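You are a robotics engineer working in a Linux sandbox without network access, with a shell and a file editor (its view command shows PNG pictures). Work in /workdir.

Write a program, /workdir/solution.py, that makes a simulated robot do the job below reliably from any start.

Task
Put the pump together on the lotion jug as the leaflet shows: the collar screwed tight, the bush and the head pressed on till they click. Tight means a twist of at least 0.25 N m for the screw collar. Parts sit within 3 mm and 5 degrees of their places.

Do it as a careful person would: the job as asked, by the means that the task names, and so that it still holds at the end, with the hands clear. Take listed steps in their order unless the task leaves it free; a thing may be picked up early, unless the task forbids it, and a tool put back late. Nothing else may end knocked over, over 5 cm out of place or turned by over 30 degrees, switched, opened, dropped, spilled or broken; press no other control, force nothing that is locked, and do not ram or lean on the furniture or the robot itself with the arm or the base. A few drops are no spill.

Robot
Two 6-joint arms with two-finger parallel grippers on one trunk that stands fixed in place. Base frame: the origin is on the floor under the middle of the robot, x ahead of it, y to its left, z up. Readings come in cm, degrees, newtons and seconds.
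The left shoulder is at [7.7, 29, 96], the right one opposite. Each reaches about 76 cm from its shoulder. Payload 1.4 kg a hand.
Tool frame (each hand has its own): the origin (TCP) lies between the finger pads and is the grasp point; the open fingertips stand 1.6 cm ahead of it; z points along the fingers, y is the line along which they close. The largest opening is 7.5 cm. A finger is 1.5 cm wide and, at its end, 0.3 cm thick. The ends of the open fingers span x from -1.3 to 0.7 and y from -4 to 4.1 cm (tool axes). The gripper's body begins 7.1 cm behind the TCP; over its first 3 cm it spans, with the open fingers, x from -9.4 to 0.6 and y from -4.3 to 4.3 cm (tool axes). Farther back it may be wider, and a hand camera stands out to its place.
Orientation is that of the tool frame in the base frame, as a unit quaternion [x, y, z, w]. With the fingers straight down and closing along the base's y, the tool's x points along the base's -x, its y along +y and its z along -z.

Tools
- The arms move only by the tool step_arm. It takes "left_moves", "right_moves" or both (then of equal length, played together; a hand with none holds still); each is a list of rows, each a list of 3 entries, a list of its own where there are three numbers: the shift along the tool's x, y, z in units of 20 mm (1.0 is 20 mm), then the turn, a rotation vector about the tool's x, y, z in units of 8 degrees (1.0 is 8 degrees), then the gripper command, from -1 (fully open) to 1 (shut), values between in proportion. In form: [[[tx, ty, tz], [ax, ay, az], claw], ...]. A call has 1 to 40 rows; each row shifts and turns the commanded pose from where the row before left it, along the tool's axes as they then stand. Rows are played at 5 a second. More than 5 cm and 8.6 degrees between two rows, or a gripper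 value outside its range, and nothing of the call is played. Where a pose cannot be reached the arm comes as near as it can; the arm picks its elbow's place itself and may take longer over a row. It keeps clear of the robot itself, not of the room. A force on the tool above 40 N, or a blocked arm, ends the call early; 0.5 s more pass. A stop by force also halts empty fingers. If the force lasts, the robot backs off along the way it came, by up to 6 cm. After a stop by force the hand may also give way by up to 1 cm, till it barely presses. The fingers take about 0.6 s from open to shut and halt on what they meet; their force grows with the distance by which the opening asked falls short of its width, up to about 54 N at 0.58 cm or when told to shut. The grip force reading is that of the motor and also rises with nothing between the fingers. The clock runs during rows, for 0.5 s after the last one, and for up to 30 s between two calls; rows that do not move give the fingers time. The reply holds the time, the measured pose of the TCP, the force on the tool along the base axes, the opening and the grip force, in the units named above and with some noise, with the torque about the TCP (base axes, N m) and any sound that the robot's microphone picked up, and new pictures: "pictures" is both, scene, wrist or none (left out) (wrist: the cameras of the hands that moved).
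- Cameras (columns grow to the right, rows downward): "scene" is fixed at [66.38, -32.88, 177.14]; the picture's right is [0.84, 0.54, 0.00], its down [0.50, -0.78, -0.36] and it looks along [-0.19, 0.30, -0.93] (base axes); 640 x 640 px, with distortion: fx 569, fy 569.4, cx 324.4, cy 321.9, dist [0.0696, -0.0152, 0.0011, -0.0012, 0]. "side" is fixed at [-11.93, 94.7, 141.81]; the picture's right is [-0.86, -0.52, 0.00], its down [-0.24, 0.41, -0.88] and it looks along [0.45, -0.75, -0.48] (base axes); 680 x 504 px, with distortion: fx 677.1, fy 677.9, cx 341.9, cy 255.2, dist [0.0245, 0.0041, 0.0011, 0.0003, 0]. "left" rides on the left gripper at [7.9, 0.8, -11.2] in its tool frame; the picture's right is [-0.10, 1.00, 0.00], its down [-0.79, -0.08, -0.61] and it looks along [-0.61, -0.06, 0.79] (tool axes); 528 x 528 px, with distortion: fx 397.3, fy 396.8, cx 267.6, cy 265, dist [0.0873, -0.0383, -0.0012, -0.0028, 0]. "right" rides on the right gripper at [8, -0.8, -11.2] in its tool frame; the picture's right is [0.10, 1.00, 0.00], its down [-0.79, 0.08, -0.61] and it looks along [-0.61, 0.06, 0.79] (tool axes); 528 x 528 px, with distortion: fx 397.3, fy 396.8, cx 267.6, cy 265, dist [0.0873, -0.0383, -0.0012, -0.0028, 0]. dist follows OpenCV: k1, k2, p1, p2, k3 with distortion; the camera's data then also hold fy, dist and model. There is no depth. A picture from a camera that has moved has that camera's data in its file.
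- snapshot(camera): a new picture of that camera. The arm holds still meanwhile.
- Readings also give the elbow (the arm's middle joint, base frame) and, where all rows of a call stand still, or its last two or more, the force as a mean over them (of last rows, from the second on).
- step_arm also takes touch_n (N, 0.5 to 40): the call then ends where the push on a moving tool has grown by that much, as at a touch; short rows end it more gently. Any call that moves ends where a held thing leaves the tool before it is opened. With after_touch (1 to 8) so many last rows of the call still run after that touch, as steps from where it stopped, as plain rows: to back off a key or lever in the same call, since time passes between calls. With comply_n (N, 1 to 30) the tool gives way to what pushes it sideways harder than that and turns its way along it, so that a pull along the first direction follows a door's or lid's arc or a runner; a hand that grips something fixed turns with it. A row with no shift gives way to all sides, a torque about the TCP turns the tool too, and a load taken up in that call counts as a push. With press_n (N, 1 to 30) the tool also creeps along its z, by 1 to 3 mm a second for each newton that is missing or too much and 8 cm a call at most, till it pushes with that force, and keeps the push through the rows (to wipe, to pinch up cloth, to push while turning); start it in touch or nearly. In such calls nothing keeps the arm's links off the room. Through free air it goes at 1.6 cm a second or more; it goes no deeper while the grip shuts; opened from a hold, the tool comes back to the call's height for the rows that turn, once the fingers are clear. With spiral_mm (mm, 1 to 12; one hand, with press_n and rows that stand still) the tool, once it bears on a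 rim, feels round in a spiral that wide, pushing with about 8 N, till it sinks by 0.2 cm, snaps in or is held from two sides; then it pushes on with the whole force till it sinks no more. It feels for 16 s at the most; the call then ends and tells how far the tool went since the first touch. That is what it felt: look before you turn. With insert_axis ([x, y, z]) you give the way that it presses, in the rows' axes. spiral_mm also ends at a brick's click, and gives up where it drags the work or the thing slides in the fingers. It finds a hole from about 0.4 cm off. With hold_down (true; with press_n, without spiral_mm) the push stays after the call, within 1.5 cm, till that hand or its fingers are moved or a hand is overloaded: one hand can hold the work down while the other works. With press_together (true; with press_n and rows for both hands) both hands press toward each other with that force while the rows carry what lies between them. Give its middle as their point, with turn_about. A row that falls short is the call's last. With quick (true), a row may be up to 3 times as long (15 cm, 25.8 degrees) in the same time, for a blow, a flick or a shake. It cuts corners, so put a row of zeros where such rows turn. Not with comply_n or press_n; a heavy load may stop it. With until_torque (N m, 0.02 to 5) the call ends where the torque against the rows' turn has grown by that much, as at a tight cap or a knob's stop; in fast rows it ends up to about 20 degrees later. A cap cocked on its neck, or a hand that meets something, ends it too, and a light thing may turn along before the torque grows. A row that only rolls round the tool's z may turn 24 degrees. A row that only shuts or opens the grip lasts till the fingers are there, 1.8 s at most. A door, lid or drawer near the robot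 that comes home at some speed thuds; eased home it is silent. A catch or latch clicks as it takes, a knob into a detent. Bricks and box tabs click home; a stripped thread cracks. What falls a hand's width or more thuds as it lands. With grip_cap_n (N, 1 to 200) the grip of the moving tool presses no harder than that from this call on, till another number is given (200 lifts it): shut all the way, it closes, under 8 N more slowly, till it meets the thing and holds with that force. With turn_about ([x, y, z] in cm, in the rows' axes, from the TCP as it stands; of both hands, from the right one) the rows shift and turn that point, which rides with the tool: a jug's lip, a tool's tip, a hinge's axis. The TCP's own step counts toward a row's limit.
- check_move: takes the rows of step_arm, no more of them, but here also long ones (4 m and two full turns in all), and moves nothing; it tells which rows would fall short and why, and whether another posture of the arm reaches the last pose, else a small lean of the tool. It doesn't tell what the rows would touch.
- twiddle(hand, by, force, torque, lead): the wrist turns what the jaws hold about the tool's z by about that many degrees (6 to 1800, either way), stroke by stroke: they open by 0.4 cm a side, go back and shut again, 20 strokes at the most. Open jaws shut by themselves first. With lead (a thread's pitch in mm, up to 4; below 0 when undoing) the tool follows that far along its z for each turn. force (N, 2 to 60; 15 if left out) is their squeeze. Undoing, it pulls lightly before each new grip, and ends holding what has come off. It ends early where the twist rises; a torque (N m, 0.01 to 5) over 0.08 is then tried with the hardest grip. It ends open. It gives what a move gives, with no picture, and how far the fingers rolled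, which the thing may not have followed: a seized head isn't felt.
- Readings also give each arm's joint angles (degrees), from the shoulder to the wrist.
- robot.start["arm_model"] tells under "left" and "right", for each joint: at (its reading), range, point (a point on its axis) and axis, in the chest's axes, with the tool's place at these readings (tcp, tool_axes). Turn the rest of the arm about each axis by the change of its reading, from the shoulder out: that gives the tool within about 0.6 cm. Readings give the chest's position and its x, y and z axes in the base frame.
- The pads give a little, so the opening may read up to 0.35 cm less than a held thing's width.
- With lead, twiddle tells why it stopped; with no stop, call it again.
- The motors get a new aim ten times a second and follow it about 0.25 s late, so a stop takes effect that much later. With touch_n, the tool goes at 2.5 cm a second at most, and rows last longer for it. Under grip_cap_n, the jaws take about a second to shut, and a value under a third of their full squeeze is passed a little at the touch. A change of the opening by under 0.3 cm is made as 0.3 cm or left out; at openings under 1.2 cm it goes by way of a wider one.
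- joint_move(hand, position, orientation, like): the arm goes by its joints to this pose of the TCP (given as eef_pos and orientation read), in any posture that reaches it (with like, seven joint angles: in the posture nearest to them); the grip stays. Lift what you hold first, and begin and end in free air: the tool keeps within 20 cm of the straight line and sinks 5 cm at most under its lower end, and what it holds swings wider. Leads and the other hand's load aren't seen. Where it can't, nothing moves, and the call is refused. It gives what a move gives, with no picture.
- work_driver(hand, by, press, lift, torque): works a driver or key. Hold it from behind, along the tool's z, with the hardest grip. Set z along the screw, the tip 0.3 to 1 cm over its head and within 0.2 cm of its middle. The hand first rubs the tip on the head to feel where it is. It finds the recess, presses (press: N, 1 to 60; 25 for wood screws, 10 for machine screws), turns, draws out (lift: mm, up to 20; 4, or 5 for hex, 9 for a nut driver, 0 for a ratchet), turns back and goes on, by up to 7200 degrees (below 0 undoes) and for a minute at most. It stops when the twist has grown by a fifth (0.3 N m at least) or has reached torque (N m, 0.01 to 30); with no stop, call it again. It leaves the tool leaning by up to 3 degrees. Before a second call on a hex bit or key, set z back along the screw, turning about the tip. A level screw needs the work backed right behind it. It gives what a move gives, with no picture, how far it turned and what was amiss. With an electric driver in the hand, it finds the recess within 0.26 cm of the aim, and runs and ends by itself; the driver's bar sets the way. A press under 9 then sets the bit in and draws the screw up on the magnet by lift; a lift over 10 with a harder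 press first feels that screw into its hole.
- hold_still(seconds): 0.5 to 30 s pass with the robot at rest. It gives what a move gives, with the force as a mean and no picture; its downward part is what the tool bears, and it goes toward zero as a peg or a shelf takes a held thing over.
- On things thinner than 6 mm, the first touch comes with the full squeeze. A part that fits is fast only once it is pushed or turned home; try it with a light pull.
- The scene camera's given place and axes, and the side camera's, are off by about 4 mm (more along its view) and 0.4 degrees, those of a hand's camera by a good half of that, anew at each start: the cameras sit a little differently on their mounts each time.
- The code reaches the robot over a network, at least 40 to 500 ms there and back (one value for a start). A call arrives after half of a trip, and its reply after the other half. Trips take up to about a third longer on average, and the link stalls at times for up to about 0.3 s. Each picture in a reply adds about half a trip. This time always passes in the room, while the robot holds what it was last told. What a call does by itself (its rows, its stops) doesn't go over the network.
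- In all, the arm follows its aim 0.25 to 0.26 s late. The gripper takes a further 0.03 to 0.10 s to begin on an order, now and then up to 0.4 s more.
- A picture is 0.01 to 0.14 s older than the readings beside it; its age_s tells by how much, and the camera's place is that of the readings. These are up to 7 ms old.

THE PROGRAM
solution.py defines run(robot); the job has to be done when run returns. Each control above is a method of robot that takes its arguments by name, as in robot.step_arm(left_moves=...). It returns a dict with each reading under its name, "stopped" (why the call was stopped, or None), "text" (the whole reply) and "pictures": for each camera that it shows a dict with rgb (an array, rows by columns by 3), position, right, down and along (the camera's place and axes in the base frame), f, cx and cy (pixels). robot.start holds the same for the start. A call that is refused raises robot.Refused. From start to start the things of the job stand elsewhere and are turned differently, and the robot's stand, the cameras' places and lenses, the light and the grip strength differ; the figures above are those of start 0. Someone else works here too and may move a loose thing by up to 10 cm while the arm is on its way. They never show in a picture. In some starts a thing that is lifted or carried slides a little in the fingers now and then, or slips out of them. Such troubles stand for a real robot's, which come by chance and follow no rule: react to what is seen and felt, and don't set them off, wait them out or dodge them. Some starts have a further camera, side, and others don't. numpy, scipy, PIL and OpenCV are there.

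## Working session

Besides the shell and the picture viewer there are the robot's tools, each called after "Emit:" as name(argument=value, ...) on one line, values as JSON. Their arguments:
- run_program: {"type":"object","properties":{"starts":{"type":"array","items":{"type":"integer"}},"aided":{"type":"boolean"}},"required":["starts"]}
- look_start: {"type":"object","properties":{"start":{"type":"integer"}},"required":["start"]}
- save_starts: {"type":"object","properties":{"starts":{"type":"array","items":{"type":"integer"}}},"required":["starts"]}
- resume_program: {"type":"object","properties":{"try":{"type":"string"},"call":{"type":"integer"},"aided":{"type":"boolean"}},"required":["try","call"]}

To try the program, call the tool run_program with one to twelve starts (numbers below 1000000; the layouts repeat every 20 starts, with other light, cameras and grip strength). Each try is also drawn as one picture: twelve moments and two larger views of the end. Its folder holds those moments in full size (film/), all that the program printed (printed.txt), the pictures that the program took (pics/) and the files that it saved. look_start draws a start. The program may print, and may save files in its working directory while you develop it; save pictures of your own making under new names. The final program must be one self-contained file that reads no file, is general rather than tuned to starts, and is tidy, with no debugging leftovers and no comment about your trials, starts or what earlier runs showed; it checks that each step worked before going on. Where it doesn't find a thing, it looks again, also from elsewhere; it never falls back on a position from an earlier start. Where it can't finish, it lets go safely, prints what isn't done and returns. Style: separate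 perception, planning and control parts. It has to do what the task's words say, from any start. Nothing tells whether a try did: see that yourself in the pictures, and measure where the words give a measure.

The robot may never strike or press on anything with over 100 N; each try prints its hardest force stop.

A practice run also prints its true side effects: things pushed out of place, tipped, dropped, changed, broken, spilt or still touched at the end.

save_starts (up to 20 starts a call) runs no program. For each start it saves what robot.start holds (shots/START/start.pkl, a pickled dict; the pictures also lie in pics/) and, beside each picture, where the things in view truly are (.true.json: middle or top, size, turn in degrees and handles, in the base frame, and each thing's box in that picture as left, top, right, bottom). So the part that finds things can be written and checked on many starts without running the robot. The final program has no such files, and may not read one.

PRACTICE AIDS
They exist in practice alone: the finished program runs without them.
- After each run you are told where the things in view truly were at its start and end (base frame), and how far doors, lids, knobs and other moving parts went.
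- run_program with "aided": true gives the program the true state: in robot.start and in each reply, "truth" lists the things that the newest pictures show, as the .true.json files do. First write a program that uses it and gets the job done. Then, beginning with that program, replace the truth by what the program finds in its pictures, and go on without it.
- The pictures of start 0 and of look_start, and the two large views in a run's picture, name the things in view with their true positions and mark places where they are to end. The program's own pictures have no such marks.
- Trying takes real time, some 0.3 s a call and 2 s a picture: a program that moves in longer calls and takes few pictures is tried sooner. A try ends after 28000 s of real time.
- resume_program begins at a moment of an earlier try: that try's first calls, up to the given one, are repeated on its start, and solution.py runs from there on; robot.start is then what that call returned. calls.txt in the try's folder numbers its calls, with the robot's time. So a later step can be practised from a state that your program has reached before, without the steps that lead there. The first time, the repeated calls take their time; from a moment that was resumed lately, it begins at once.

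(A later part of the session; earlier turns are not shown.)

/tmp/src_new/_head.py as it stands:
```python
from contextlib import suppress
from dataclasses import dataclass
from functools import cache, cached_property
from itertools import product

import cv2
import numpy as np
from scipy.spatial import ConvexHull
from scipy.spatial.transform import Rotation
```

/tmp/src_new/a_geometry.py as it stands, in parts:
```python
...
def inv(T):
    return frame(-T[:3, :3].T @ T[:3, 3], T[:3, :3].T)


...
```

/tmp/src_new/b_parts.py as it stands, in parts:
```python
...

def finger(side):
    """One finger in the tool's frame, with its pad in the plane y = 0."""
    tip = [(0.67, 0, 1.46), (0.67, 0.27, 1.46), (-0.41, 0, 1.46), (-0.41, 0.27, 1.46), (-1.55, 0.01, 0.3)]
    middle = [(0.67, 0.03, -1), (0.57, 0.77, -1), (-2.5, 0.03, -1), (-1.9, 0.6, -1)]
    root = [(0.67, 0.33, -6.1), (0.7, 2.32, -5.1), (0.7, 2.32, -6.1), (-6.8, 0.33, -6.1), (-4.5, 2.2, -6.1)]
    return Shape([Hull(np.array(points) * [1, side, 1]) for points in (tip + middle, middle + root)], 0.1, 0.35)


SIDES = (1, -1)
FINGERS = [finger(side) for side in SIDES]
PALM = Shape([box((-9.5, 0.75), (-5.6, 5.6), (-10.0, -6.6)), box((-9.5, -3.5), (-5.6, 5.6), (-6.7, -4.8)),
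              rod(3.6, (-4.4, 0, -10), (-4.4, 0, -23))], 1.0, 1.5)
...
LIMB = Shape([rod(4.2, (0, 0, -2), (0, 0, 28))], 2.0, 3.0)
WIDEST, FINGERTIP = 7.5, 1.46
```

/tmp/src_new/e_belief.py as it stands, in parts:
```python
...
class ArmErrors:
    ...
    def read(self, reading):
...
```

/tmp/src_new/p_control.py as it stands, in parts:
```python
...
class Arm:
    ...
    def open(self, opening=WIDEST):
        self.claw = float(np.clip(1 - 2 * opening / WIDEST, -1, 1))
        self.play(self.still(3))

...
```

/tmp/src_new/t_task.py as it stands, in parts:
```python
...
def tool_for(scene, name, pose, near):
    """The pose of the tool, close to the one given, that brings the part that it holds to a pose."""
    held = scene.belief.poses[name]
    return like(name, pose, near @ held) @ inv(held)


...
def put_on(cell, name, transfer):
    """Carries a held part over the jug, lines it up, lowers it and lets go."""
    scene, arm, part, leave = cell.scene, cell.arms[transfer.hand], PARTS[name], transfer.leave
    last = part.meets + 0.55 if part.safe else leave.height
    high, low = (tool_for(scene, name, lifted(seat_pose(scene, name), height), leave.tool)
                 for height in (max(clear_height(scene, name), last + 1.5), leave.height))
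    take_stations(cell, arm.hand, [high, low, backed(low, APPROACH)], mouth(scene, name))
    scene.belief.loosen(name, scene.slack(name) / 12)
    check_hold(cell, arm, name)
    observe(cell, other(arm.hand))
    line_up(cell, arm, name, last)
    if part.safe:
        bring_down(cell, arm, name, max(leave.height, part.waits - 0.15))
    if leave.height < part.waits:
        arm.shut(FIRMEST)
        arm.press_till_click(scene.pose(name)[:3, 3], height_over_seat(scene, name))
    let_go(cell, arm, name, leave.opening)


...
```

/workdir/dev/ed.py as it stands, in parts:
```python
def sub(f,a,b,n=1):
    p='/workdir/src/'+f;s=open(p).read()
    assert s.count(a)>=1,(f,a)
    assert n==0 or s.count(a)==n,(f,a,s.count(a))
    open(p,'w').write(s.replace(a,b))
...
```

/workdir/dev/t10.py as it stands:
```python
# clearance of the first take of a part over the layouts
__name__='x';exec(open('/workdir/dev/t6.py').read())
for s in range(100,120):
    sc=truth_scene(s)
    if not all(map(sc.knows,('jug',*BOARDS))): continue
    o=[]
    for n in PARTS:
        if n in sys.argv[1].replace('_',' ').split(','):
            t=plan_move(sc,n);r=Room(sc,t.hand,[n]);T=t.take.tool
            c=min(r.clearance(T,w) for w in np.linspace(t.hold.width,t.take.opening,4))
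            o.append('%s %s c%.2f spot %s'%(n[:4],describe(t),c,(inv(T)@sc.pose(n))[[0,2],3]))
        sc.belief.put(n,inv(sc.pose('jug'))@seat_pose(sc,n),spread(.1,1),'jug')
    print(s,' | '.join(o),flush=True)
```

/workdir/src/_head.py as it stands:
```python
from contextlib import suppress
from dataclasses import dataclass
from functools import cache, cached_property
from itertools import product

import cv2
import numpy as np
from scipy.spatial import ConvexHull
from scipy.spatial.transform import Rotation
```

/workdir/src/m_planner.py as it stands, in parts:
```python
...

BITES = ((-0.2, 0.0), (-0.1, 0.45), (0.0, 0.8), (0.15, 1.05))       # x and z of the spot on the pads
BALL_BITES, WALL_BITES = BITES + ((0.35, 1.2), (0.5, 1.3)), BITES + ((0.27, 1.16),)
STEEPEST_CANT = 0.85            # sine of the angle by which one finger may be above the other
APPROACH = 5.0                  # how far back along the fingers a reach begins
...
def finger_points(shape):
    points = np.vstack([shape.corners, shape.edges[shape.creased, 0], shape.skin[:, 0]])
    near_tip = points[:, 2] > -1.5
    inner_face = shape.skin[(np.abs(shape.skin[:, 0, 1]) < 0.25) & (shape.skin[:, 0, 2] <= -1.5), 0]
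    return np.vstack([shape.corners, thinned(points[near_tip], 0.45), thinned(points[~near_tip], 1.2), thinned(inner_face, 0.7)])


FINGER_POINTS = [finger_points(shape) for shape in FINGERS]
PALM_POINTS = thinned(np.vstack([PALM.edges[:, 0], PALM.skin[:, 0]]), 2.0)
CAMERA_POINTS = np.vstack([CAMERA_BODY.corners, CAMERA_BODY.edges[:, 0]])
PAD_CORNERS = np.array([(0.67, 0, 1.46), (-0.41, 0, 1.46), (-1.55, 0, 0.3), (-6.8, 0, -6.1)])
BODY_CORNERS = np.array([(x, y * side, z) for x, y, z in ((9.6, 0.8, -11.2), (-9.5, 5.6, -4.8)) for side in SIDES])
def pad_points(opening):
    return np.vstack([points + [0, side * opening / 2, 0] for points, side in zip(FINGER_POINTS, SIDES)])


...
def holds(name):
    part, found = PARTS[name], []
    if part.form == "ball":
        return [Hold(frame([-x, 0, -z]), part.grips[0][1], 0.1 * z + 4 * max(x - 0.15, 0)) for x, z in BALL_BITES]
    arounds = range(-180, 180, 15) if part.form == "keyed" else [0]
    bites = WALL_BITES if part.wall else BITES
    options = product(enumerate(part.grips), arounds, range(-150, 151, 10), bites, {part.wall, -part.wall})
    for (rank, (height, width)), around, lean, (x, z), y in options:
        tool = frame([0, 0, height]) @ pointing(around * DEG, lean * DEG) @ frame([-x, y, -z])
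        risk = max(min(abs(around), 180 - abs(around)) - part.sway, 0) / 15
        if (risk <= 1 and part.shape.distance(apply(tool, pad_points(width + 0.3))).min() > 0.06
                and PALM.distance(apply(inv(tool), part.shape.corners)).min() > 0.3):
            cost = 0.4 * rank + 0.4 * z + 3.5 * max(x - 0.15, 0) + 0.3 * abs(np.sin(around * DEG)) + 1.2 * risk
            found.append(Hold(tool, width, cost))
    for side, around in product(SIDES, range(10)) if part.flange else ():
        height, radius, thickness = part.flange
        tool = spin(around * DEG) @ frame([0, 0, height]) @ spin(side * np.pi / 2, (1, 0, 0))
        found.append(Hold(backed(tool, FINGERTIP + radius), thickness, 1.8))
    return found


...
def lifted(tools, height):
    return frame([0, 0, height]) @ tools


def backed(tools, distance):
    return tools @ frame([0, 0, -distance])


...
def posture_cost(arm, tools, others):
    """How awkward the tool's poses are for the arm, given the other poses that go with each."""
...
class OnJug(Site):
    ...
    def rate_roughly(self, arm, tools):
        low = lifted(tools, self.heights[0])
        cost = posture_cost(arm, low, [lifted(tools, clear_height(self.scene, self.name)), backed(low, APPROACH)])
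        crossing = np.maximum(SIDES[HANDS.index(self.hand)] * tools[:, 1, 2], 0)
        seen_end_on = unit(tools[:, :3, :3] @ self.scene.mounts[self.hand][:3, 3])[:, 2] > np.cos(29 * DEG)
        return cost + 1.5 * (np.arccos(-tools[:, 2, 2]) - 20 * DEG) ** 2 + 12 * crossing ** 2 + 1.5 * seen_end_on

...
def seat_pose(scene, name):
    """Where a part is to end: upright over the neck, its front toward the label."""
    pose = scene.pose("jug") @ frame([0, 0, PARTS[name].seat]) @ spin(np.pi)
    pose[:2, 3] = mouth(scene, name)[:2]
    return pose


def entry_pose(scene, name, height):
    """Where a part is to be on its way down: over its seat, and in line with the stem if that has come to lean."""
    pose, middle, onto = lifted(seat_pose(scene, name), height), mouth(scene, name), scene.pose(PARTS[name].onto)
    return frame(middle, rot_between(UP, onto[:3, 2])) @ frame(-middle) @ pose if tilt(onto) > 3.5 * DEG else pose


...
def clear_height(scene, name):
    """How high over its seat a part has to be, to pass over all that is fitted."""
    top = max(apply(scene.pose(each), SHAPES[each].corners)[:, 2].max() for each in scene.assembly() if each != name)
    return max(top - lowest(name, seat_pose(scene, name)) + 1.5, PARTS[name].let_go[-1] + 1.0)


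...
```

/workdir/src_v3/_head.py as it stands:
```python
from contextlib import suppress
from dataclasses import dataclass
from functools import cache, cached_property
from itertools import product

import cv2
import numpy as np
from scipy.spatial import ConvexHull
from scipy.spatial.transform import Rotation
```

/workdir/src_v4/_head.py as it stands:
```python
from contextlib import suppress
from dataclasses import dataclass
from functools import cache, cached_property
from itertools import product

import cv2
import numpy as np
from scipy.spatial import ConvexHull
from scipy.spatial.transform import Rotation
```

```bash
cd /workdir; python - <<'E'
exec(open('/workdir/dev/ed.py').read())
sub('b_parts.py','''def finger(side):
    """One finger in the tool's frame, with its pad in the plane y = 0."""
    tip = [(0.67, 0, 1.46), (0.67, 0.27, 1.46), (-0.41, 0, 1.46), (-0.41, 0.27, 1.46), (-1.55, 0.01, 0.3)]
''','''def finger(side, length):
    """One finger in the tool's frame, with its pad in the plane y = 0."""
    tip = [*product((0.67, -0.41), (0, 0.27), [length]), (-1.55, 0.01, 0.3)]
''')
sub('b_parts.py','''FINGERS = [finger(side) for side in SIDES]
''','''WIDEST, FINGERTIP = 7.5, 1.6
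FINGERS = [finger(side, FINGERTIP - 0.14) for side in SIDES]      # as they show: the very tips are rounded off
''')
sub('b_parts.py','''
WIDEST, FINGERTIP = 7.5, 1.46''','')
sub('m_planner.py','[finger_points(shape) for shape in FINGERS]','[finger_points(finger(side, FINGERTIP)) for side in SIDES]')
sub('m_planner.py','[(0.67, 0, 1.46), (-0.41, 0, 1.46), (-1.55','[(0.67, 0, FINGERTIP), (-0.41, 0, FINGERTIP), (-1.55')
sub('m_planner.py','(0.0, 0.8), (0.15, 1.05))','(0.0, 0.85), (0.15, 1.15))')
sub('m_planner.py','BITES + ((0.35, 1.2), (0.5, 1.3)), BITES + ((0.27, 1.16),)','BITES + ((0.35, 1.3), (0.5, 1.41)), BITES + ((0.27, 1.28),)')
sub('m_planner.py','''        low = lifted(tools, self.heights[0])
        cost = posture_cost(arm, low, [lifted(tools, clear_height(self.scene, self.name)), backed(low, APPROACH)])
''','''        low = lifted(tools, self.heights[0])
        high = entry_pose(self.scene, self.name, clear_height(self.scene, self.name)) @ inv(self.pose) @ tools
        cost = posture_cost(arm, low, [high, backed(low, APPROACH)])
''')
sub('t_task.py','''    high, low = (tool_for(scene, name, lifted(seat_pose(scene, name), height), leave.tool)
                 for height in (max(clear_height(scene, name), last + 1.5), leave.height))
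''','''    high = tool_for(scene, name, entry_pose(scene, name, max(clear_height(scene, name), last + 1.3)), leave.tool)
    low = tool_for(scene, name, lifted(seat_pose(scene, name), leave.height), leave.tool)
''')
E
grep -n "FINGERTIP\|1\.46" src/*.py | cut -c1-170; sed 's#/workdir/dev/t6.py#/tmp/old/dev/t6.py#' dev/t10.py > /tmp/old/dev/t10.py; (OMP_NUM_THREADS=1 python /tmp/old/dev/t10.py gasket,steel_ball,blue_ball > /tmp/o0.txt &) ; OMP_NUM_THREADS=1 python dev/t10.py gasket,steel_ball,blue_ball > /tmp/o1.txt; sleep 3; paste -d'\n' /tmp/o0.txt /tmp/o1.txt | sed 's/OnJug //g; s/ w[0-9.]*//g; s/spot //g'
```

```text
src/b_parts.py:141:WIDEST, FINGERTIP = 7.5, 1.6
src/b_parts.py:142:FINGERS = [finger(side, FINGERTIP - 0.14) for side in SIDES]      # as they show: the very tips are rounded off
src/m_planner.py:27:FINGER_POINTS = [finger_points(finger(side, FINGERTIP)) for side in SIDES]
src/m_planner.py:30:PAD_CORNERS = np.array([(0.67, 0, FINGERTIP), (-0.41, 0, FINGERTIP), (-1.55, 0, 0.3), (-6.8, 0, -6.1)])
src/m_planner.py:101:            height = apply(tool, np.vstack([load, FINGERTIP * UP]))[:, 2].min() - TABLE
src/m_planner.py:148:        found.append(Hold(backed(tool, FINGERTIP + radius), thickness, 1.8))
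src/t_task.py:197:    scene, spot, opening = cell.scene, np.array([0.6, 0, FINGERTIP]), PARTS[name].pressed_at
100 gask r 1.6 90/30>30/30 h0.7 c0.27 [0.15 1.05] | stee l 0.5 -30/0>-40/30 h7.9 c0.29 [0.15 1.05] | blue r 1.1 -10/0>30/30 h1.4 c0.34 [0.35 1.2 ]
100 gask r 1.7 90/30>30/30 h0.7 c0.25 [0.15 1.15] | stee l 0.6 -30/0>-40/30 h7.9 c0.25 [0.15 1.15] | blue r 1.3 -10/0>30/30 h1.4 c0.30 [0.35 1.3 ]
101 gask r 2.3 90/40>30/40 h0.7 c0.15 [0.15 1.05] | stee l 0.9 60/0>-40/50 h7.9 c0.29 [0.15 1.05] | blue r 1.6 -20/20>30/30 h1.4 c0.25 [0.35 1.2 ]
101 gask l 2.3 -80/40>-30/40 h0.6 c0.33 [0.27 1.28] | stee l 1.1 60/0>-40/50 h7.9 c0.25 [0.15 1.15] | blue r 1.9 -20/20>30/30 h1.4 c0.21 [0.35 1.3 ]
102 gask l 1.7 -90/20>-40/20 h0.6 c0.23 [0.15 1.05] | stee l 0.3 -30/0>-40/20 h7.9 c0.29 [0.15 1.05] | blue r 1.0 10/0>50/20 h1.6 c0.19 [0.15 1.05]
102 gask r 2.1 80/30>40/30 h0.7 c0.23 [0.15 1.15] | stee l 0.5 -30/0>-40/20 h7.9 c0.25 [0.15 1.15] | blue r 1.2 10/0>50/20 h1.4 c0.30 [0.35 1.3 ]
103 gask l 1.8 -90/30>-41/30 h0.7 c0.28 [0.15 1.05] | stee l 1.0 10/20>-40/30 h7.9 c0.14 [0.15 1.05] | blue r 1.3 -10/10>30/30 h1.4 c0.29 [0.35 1.2 ]
103 gask l 1.9 -90/30>-41/30 h0.7 c0.25 [0.15 1.15] | stee l 1.3 10/20>-40/30 h7.9 c0.31 [0.35 1.3 ] | blue r 1.5 -10/10>30/30 h1.4 c0.25 [0.35 1.3 ]
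104 gask l 1.6 -100/20>-22/20 h0.6 c0.32 [0.15 1.05] | stee l 0.3 -10/0>-30/30 h7.9 c0.29 [0.15 1.05] | blue r 1.3 -10/0>40/40 h1.4 c0.34 [0.35 1.2 ]
104 gask r 2.1 80/40>38/40 h0.6 c0.31 [0.27 1.28] | stee l 0.5 -10/0>-30/30 h7.9 c0.25 [0.15 1.15] | blue r 1.4 -10/0>40/30 h1.4 c0.30 [0.35 1.3 ]
105 gask l 1.4 80/20>-30/20 h0.6 c0.30 [0.15 1.05] | stee l 0.3 20/0>-30/20 h7.9 c0.29 [0.15 1.05] | blue r 1.2 20/0>50/30 h1.4 c0.34 [0.35 1.2 ]
105 gask l 2.1 80/30>-30/30 h0.7 c0.25 [0.15 1.15] | stee l 0.4 20/0>-30/20 h7.9 c0.25 [0.15 1.15] | blue r 1.4 20/0>50/30 h1.4 c0.30 [0.35 1.3 ]
106 gask l 1.6 -100/20>-48/20 h0.6 c0.32 [0.15 1.05] | stee l 0.7 0/10>-40/30 h7.9 c0.21 [0.15 1.05] | blue r 1.0 -20/0>40/20 h1.6 c0.19 [0.15 1.05]
106 gask r 2.3 80/40>32/40 h0.7 c0.22 [0.15 1.15] | stee l 1.0 90/0>-40/30 h7.9 c0.25 [0.15 1.15] | blue r 1.2 -20/0>40/20 h1.4 c0.30 [0.35 1.3 ]
107 gask l 1.5 -90/20>-30/20 h0.6 c0.29 [0.15 1.05] | stee l 0.3 -20/0>-40/30 h7.9 c0.29 [0.15 1.05] | blue r 1.4 0/20>40/20 h1.4 c0.25 [0.35 1.2 ]
107 gask r 2.2 80/40>40/40 h0.6 c0.25 [0.27 1.28] | stee l 0.5 -20/0>-40/30 h7.9 c0.25 [0.15 1.15] | blue r 1.7 0/20>40/20 h1.4 c0.21 [0.35 1.3 ]
108 gask l 2.3 -90/40>-30/40 h0.7 c0.25 [0.15 1.05] | stee l 1.5 -10/30>-40/40 h7.9 c0.31 [0.35 1.2 ] | blue r 1.3 -10/0>30/40 h1.4 c0.34 [0.35 1.2 ]
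108 gask l 2.5 -90/30>-20/30 h0.7 c0.24 [0.15 1.15] | stee l 1.6 -10/30>-40/40 h7.9 c0.28 [0.35 1.3 ] | blue r 1.5 -10/0>30/40 h1.4 c0.30 [0.35 1.3 ]
109 gask l 1.8 -90/30>-40/30 h0.7 c0.28 [0.15 1.05] | stee l 1.5 -50/30>-40/30 h7.9 c0.08 [0.15 1.05] | blue r 1.1 -10/0>30/30 h1.4 c0.34 [0.35 1.2 ]
109 gask l 1.9 -90/30>-40/30 h0.7 c0.25 [0.15 1.15] | stee l 1.5 -50/30>-40/30 h7.9 c0.22 [0.35 1.3 ] | blue r 1.3 -10/0>30/30 h1.4 c0.30 [0.35 1.3 ]
110 gask l 1.5 -100/20>-40/20 h0.6 c0.32 [0.15 1.05] | stee l 0.4 -10/0>-60/30 h7.9 c0.29 [0.15 1.05] | blue r 1.0 -10/0>30/20 h1.6 c0.19 [0.15 1.05]
110 gask r 1.9 80/30>30/30 h0.7 c0.25 [0.15 1.15] | stee l 0.5 -10/0>-60/30 h7.9 c0.25 [0.15 1.15] | blue r 1.2 -10/0>30/20 h1.4 c0.30 [0.35 1.3 ]
111 gask l 2.4 -90/40>-32/40 h0.7 c0.22 [0.15 1.05] | stee l 1.3 -70/20>-30/40 h7.9 c0.13 [0.15 1.05] | blue r 1.9 -10/30>30/40 h1.4 c0.21 [0.35 1.2 ]
111 gask l 2.4 -90/40>-32/40 h0.6 c0.29 [0.27 1.28] | stee l 1.7 -70/20>-30/40 h7.9 c0.27 [0.35 1.3 ] | blue r 2.1 -10/40>30/40 h1.4 c0.35 [0.5  1.41]
112 gask r 1.4 80/20>31/20 h0.6 c0.27 [0.15 1.05] | stee l 0.8 -20/10>-40/40 h7.9 c0.21 [0.15 1.05] | blue r 1.1 -20/0>30/30 h1.4 c0.34 [0.35 1.2 ]
112 gask r 1.7 80/30>31/30 h0.7 c0.23 [0.15 1.15] | stee l 0.9 60/0>-40/40 h7.9 c0.25 [0.15 1.15] | blue r 1.3 -20/0>30/30 h1.4 c0.30 [0.35 1.3 ]
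113 gask l 1.3 70/20>-30/20 h0.6 c0.32 [0.15 1.05] | stee l 0.3 10/0>-30/20 h7.9 c0.29 [0.15 1.05] | blue r 1.4 10/10>50/30 h1.4 c0.29 [0.35 1.2 ]
113 gask l 1.9 70/30>-30/30 h0.7 c0.25 [0.15 1.15] | stee l 0.4 10/0>-30/20 h7.9 c0.25 [0.15 1.15] | blue r 1.7 10/10>50/30 h1.4 c0.25 [0.35 1.3 ]
114 gask l 1.4 -90/20>-50/20 h0.6 c0.32 [0.15 1.05] | stee l 0.6 -10/10>-40/30 h7.9 c0.21 [0.15 1.05] | blue r 1.0 0/0>40/20 h1.6 c0.19 [0.15 1.05]
114 gask l 2.0 -90/30>-40/30 h0.7 c0.25 [0.15 1.15] | stee l 0.8 70/0>-40/30 h7.9 c0.25 [0.15 1.15] | blue r 1.2 0/0>40/20 h1.4 c0.30 [0.35 1.3 ]
115 gask l 2.0 -90/30>-32/30 h0.7 c0.28 [0.15 1.05] | stee l 1.4 -10/30>-40/40 h7.9 c0.31 [0.35 1.2 ] | blue r 1.2 -10/10>30/30 h1.4 c0.29 [0.35 1.2 ]
115 gask r 2.0 80/40>28/40 h0.6 c0.29 [0.27 1.28] | stee l 1.5 -10/30>-40/40 h7.9 c0.28 [0.35 1.3 ] | blue r 1.4 -10/10>30/30 h1.4 c0.25 [0.35 1.3 ]
116 gask l 1.4 -90/20>-30/20 h0.6 c0.28 [0.15 1.05] | stee l 0.4 10/0>-40/30 h7.9 c0.29 [0.15 1.05] | blue r 1.0 -20/0>40/20 h1.6 c0.19 [0.15 1.05]
116 gask r 1.9 90/30>40/30 h0.7 c0.23 [0.15 1.15] | stee l 0.5 10/0>-40/30 h7.9 c0.25 [0.15 1.15] | blue r 1.2 -20/0>40/20 h1.4 c0.30 [0.35 1.3 ]
117 gask l 1.6 80/20>-40/20 h0.6 c0.32 [0.15 1.05] | stee l 0.7 -20/10>-40/20 h7.9 c0.21 [0.15 1.05] | blue r 1.1 -10/0>40/30 h1.4 c0.34 [0.35 1.2 ]
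117 gask r 2.2 80/40>40/40 h0.6 c0.33 [0.27 1.28] | stee l 1.1 -20/10>-40/20 h7.9 c0.17 [0.15 1.15] | blue r 1.3 -10/0>40/30 h1.4 c0.30 [0.35 1.3 ]
```

```bash
cd /workdir; python - <<'E'
exec(open('/workdir/dev/ed.py').read())
sub('m_planner.py','''    bites = WALL_BITES if part.wall else BITES
''','''    bites, slack = (WALL_BITES, 0.55) if part.wall else (BITES, 0.3)
''')
sub('m_planner.py','pad_points(width + 0.3))).min() > 0.06','pad_points(width + slack))).min() > 0.06')
E
OMP_NUM_THREADS=1 python dev/t10.py gasket | sed 's/OnJug //g; s/ w[0-9.]*//g; s/spot //g' | paste - - -; (OMP_NUM_THREADS=1 python dev/t6.py 100,101,102,103,104,105,106,107,108 > /tmp/t6_a.txt 2>&1 &); OMP_NUM_THREADS=1 python dev/t6.py 109,110,111,112,113,114,115,116,117,118,119 > /tmp/t6_b.txt 2>&1; sleep 45; cat /tmp/t6_a.txt /tmp/t6_b.txt > /tmp/t6_new.txt; cat > /tmp/cmp.py <<'E'
import re
def rd(f): return {l[:3]:[re.sub(r' \(\d+s\)| w[\d.]+| to \[.*?\]|OnJug |OnTable |RELAY ','',x.strip()) for x in l[4:].split('|')] for l in open(f)}
a,b=rd('/tmp/t6_old.txt'),rd('/tmp/t6_new.txt')
for k in a:
    k0=lambda x:re.sub(r' \d+\.\d ',' ',x)
    A=[x for x in a[k] if k0(x) not in map(k0,b.get(k,[]))];B=[x for x in b.get(k,[]) if k0(x) not in map(k0,a[k])]
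    if A or B: print(k,A,'\n  ->',B)
E
python /tmp/cmp.py
```

```text
100 gask r 1.7 90/30>30/30 h0.7 c0.25 [0.15 1.15]	101 gask l 2.3 -80/40>-30/40 h0.6 c0.33 [0.27 1.28]	102 gask l 1.5 -90/10>-30/10 h0.6 c0.27 [0.15 1.15]
103 gask l 1.9 -90/30>-41/30 h0.7 c0.25 [0.15 1.15]	104 gask l 1.9 80/20>-22/20 h0.7 c0.29 [0.15 1.15]	105 gask l 1.6 80/10>-40/10 h0.6 c0.23 [0.15 1.15]
106 gask l 1.6 -90/20>-28/20 h0.7 c0.26 [0.15 1.15]	107 gask l 1.6 -90/20>-30/20 h0.7 c0.29 [0.15 1.15]	108 gask l 2.4 -90/30>-50/30 h0.6 c0.36 [0.27 1.28]
109 gask l 1.9 -90/30>-40/30 h0.6 c0.35 [0.27 1.28]	110 gask r 1.9 80/20>30/20 h0.7 c0.25 [0.15 1.15]	111 gask l 2.4 -80/30>-22/30 h0.6 c0.30 [0.27 1.28]
112 gask r 1.7 90/20>31/20 h0.7 c0.23 [0.15 1.15]	113 gask l 1.5 70/10>-40/10 h0.6 c0.23 [0.15 1.15]	114 gask l 1.7 -90/20>-50/20 h0.7 c0.27 [0.15 1.15]
115 gask r 2.0 80/40>28/40 h0.6 c0.29 [0.27 1.28]	116 gask l 1.6 -90/20>-30/20 h0.7 c0.28 [0.15 1.15]	117 gask l 1.8 80/10>-60/10 h0.6 c0.23 [0.15 1.15]
103 ['barrel l 7.0 -7/46>-30/8 h0.0 tilt 84 then l 3.1 60/4>-21/80 h3.4'] 
  -> ['barrel l 7.1 -7/45>-30/8 h0.0 tilt 84 then l 3.1 60/4>-21/80 h3.4']
108 ['barrel l 13.3 64/47>24/26 h0.0 tilt 84 then l 3.2 23/11>-40/80 h3.4'] 
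  -> ['barrel l 13.0 -21/58>-66/10 h0.0 tilt 84 then l 3.2 23/11>-40/80 h3.4']
111 ['barrel l 5.5 -53/43>88/40 h3.4'] 
  -> ['barrel l 5.5 -53/43>88/40 h4.0']
116 ['piston l 4.9 -5/26>63/26 h0.0 tilt 94 then l 2.1 63/24>-30/70 h0.2'] 
  -> ['piston l 5.0 -5/26>-94/26 h0.0 tilt 94 then l 2.0 -94/34>-40/60 h0.2']
```

```bash
cd /workdir; ls src dev; wc -l src/*; cat build.py
```

```text
dev:
__pycache__
armerr.py
armerr2.py
ba.py
ba_cache.pkl
ba_out.pkl
ba_small.pkl
base.py
ckl.py
colours0.pkl
colours1.pkl
devsol.py
downs.py
ed.py
exp_press.py
find0.pkl
find1.pkl
fitfinger.py
fitshapes.py
fitspring.py
hooks.py
kin.py
lg.sh
lib.py
models.py
mounts.pkl
params.json
pecks.py
replay.py
rp.py
rr.sh
seg.sh
show.py
showba.py
snaps.py
t1.py
t10.py
t11.py
t12.py
t13.py
t14.py
t15.py
t16.py
t17.py
t18.py
t19.py
t2.py
t20.py
t3.py
t4.py
t5.py
t6.py
t7.py
t8.py
t9.py
truthy.py
viz.py

src:
_head.py
a_geometry.py
b_parts.py
c_kinematics.py
d_view.py
e_belief.py
f_scene.py
g_finder.py
m_planner.py
p_control.py
s_looking.py
t_task.py
     9 src/_head.py
   334 src/a_geometry.py
   146 src/b_parts.py
    94 src/c_kinematics.py
   255 src/d_view.py
   166 src/e_belief.py
   289 src/f_scene.py
   169 src/g_finder.py
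   539 src/m_planner.py
   190 src/p_control.py
   144 src/s_looking.py
   376 src/t_task.py
  2711 total
# usage: build.py            -> the final program
#        build.py dev [args of dev_run]   -> with logging hooks
import glob,sys
parts=[open(f).read().strip('\n') for f in ['/workdir/src/_head.py']+sorted(glob.glob('/workdir/src/[a-z]_*.py'))]
text='\n\n\n'.join(parts)+'\n'
if sys.argv[1:2]==['dev']:
    hooks=open('/workdir/dev/hooks.py').read()
    text+="\nimport glob,pickle,json,sys,time,os\nnp.set_printoptions(precision=2,suppress=True,linewidth=200)\n"+hooks
    text+="\ndef run(robot):\n    dev_run(robot%s)\n"%''.join(','+a for a in sys.argv[2:])
else:
    text=''.join(l for l in text.splitlines(True) if not l.rstrip().endswith('#dev'))
compile(text,'solution.py','exec');open('/workdir/solution.py','w').write(text);print(len(text.splitlines()),'lines')
```

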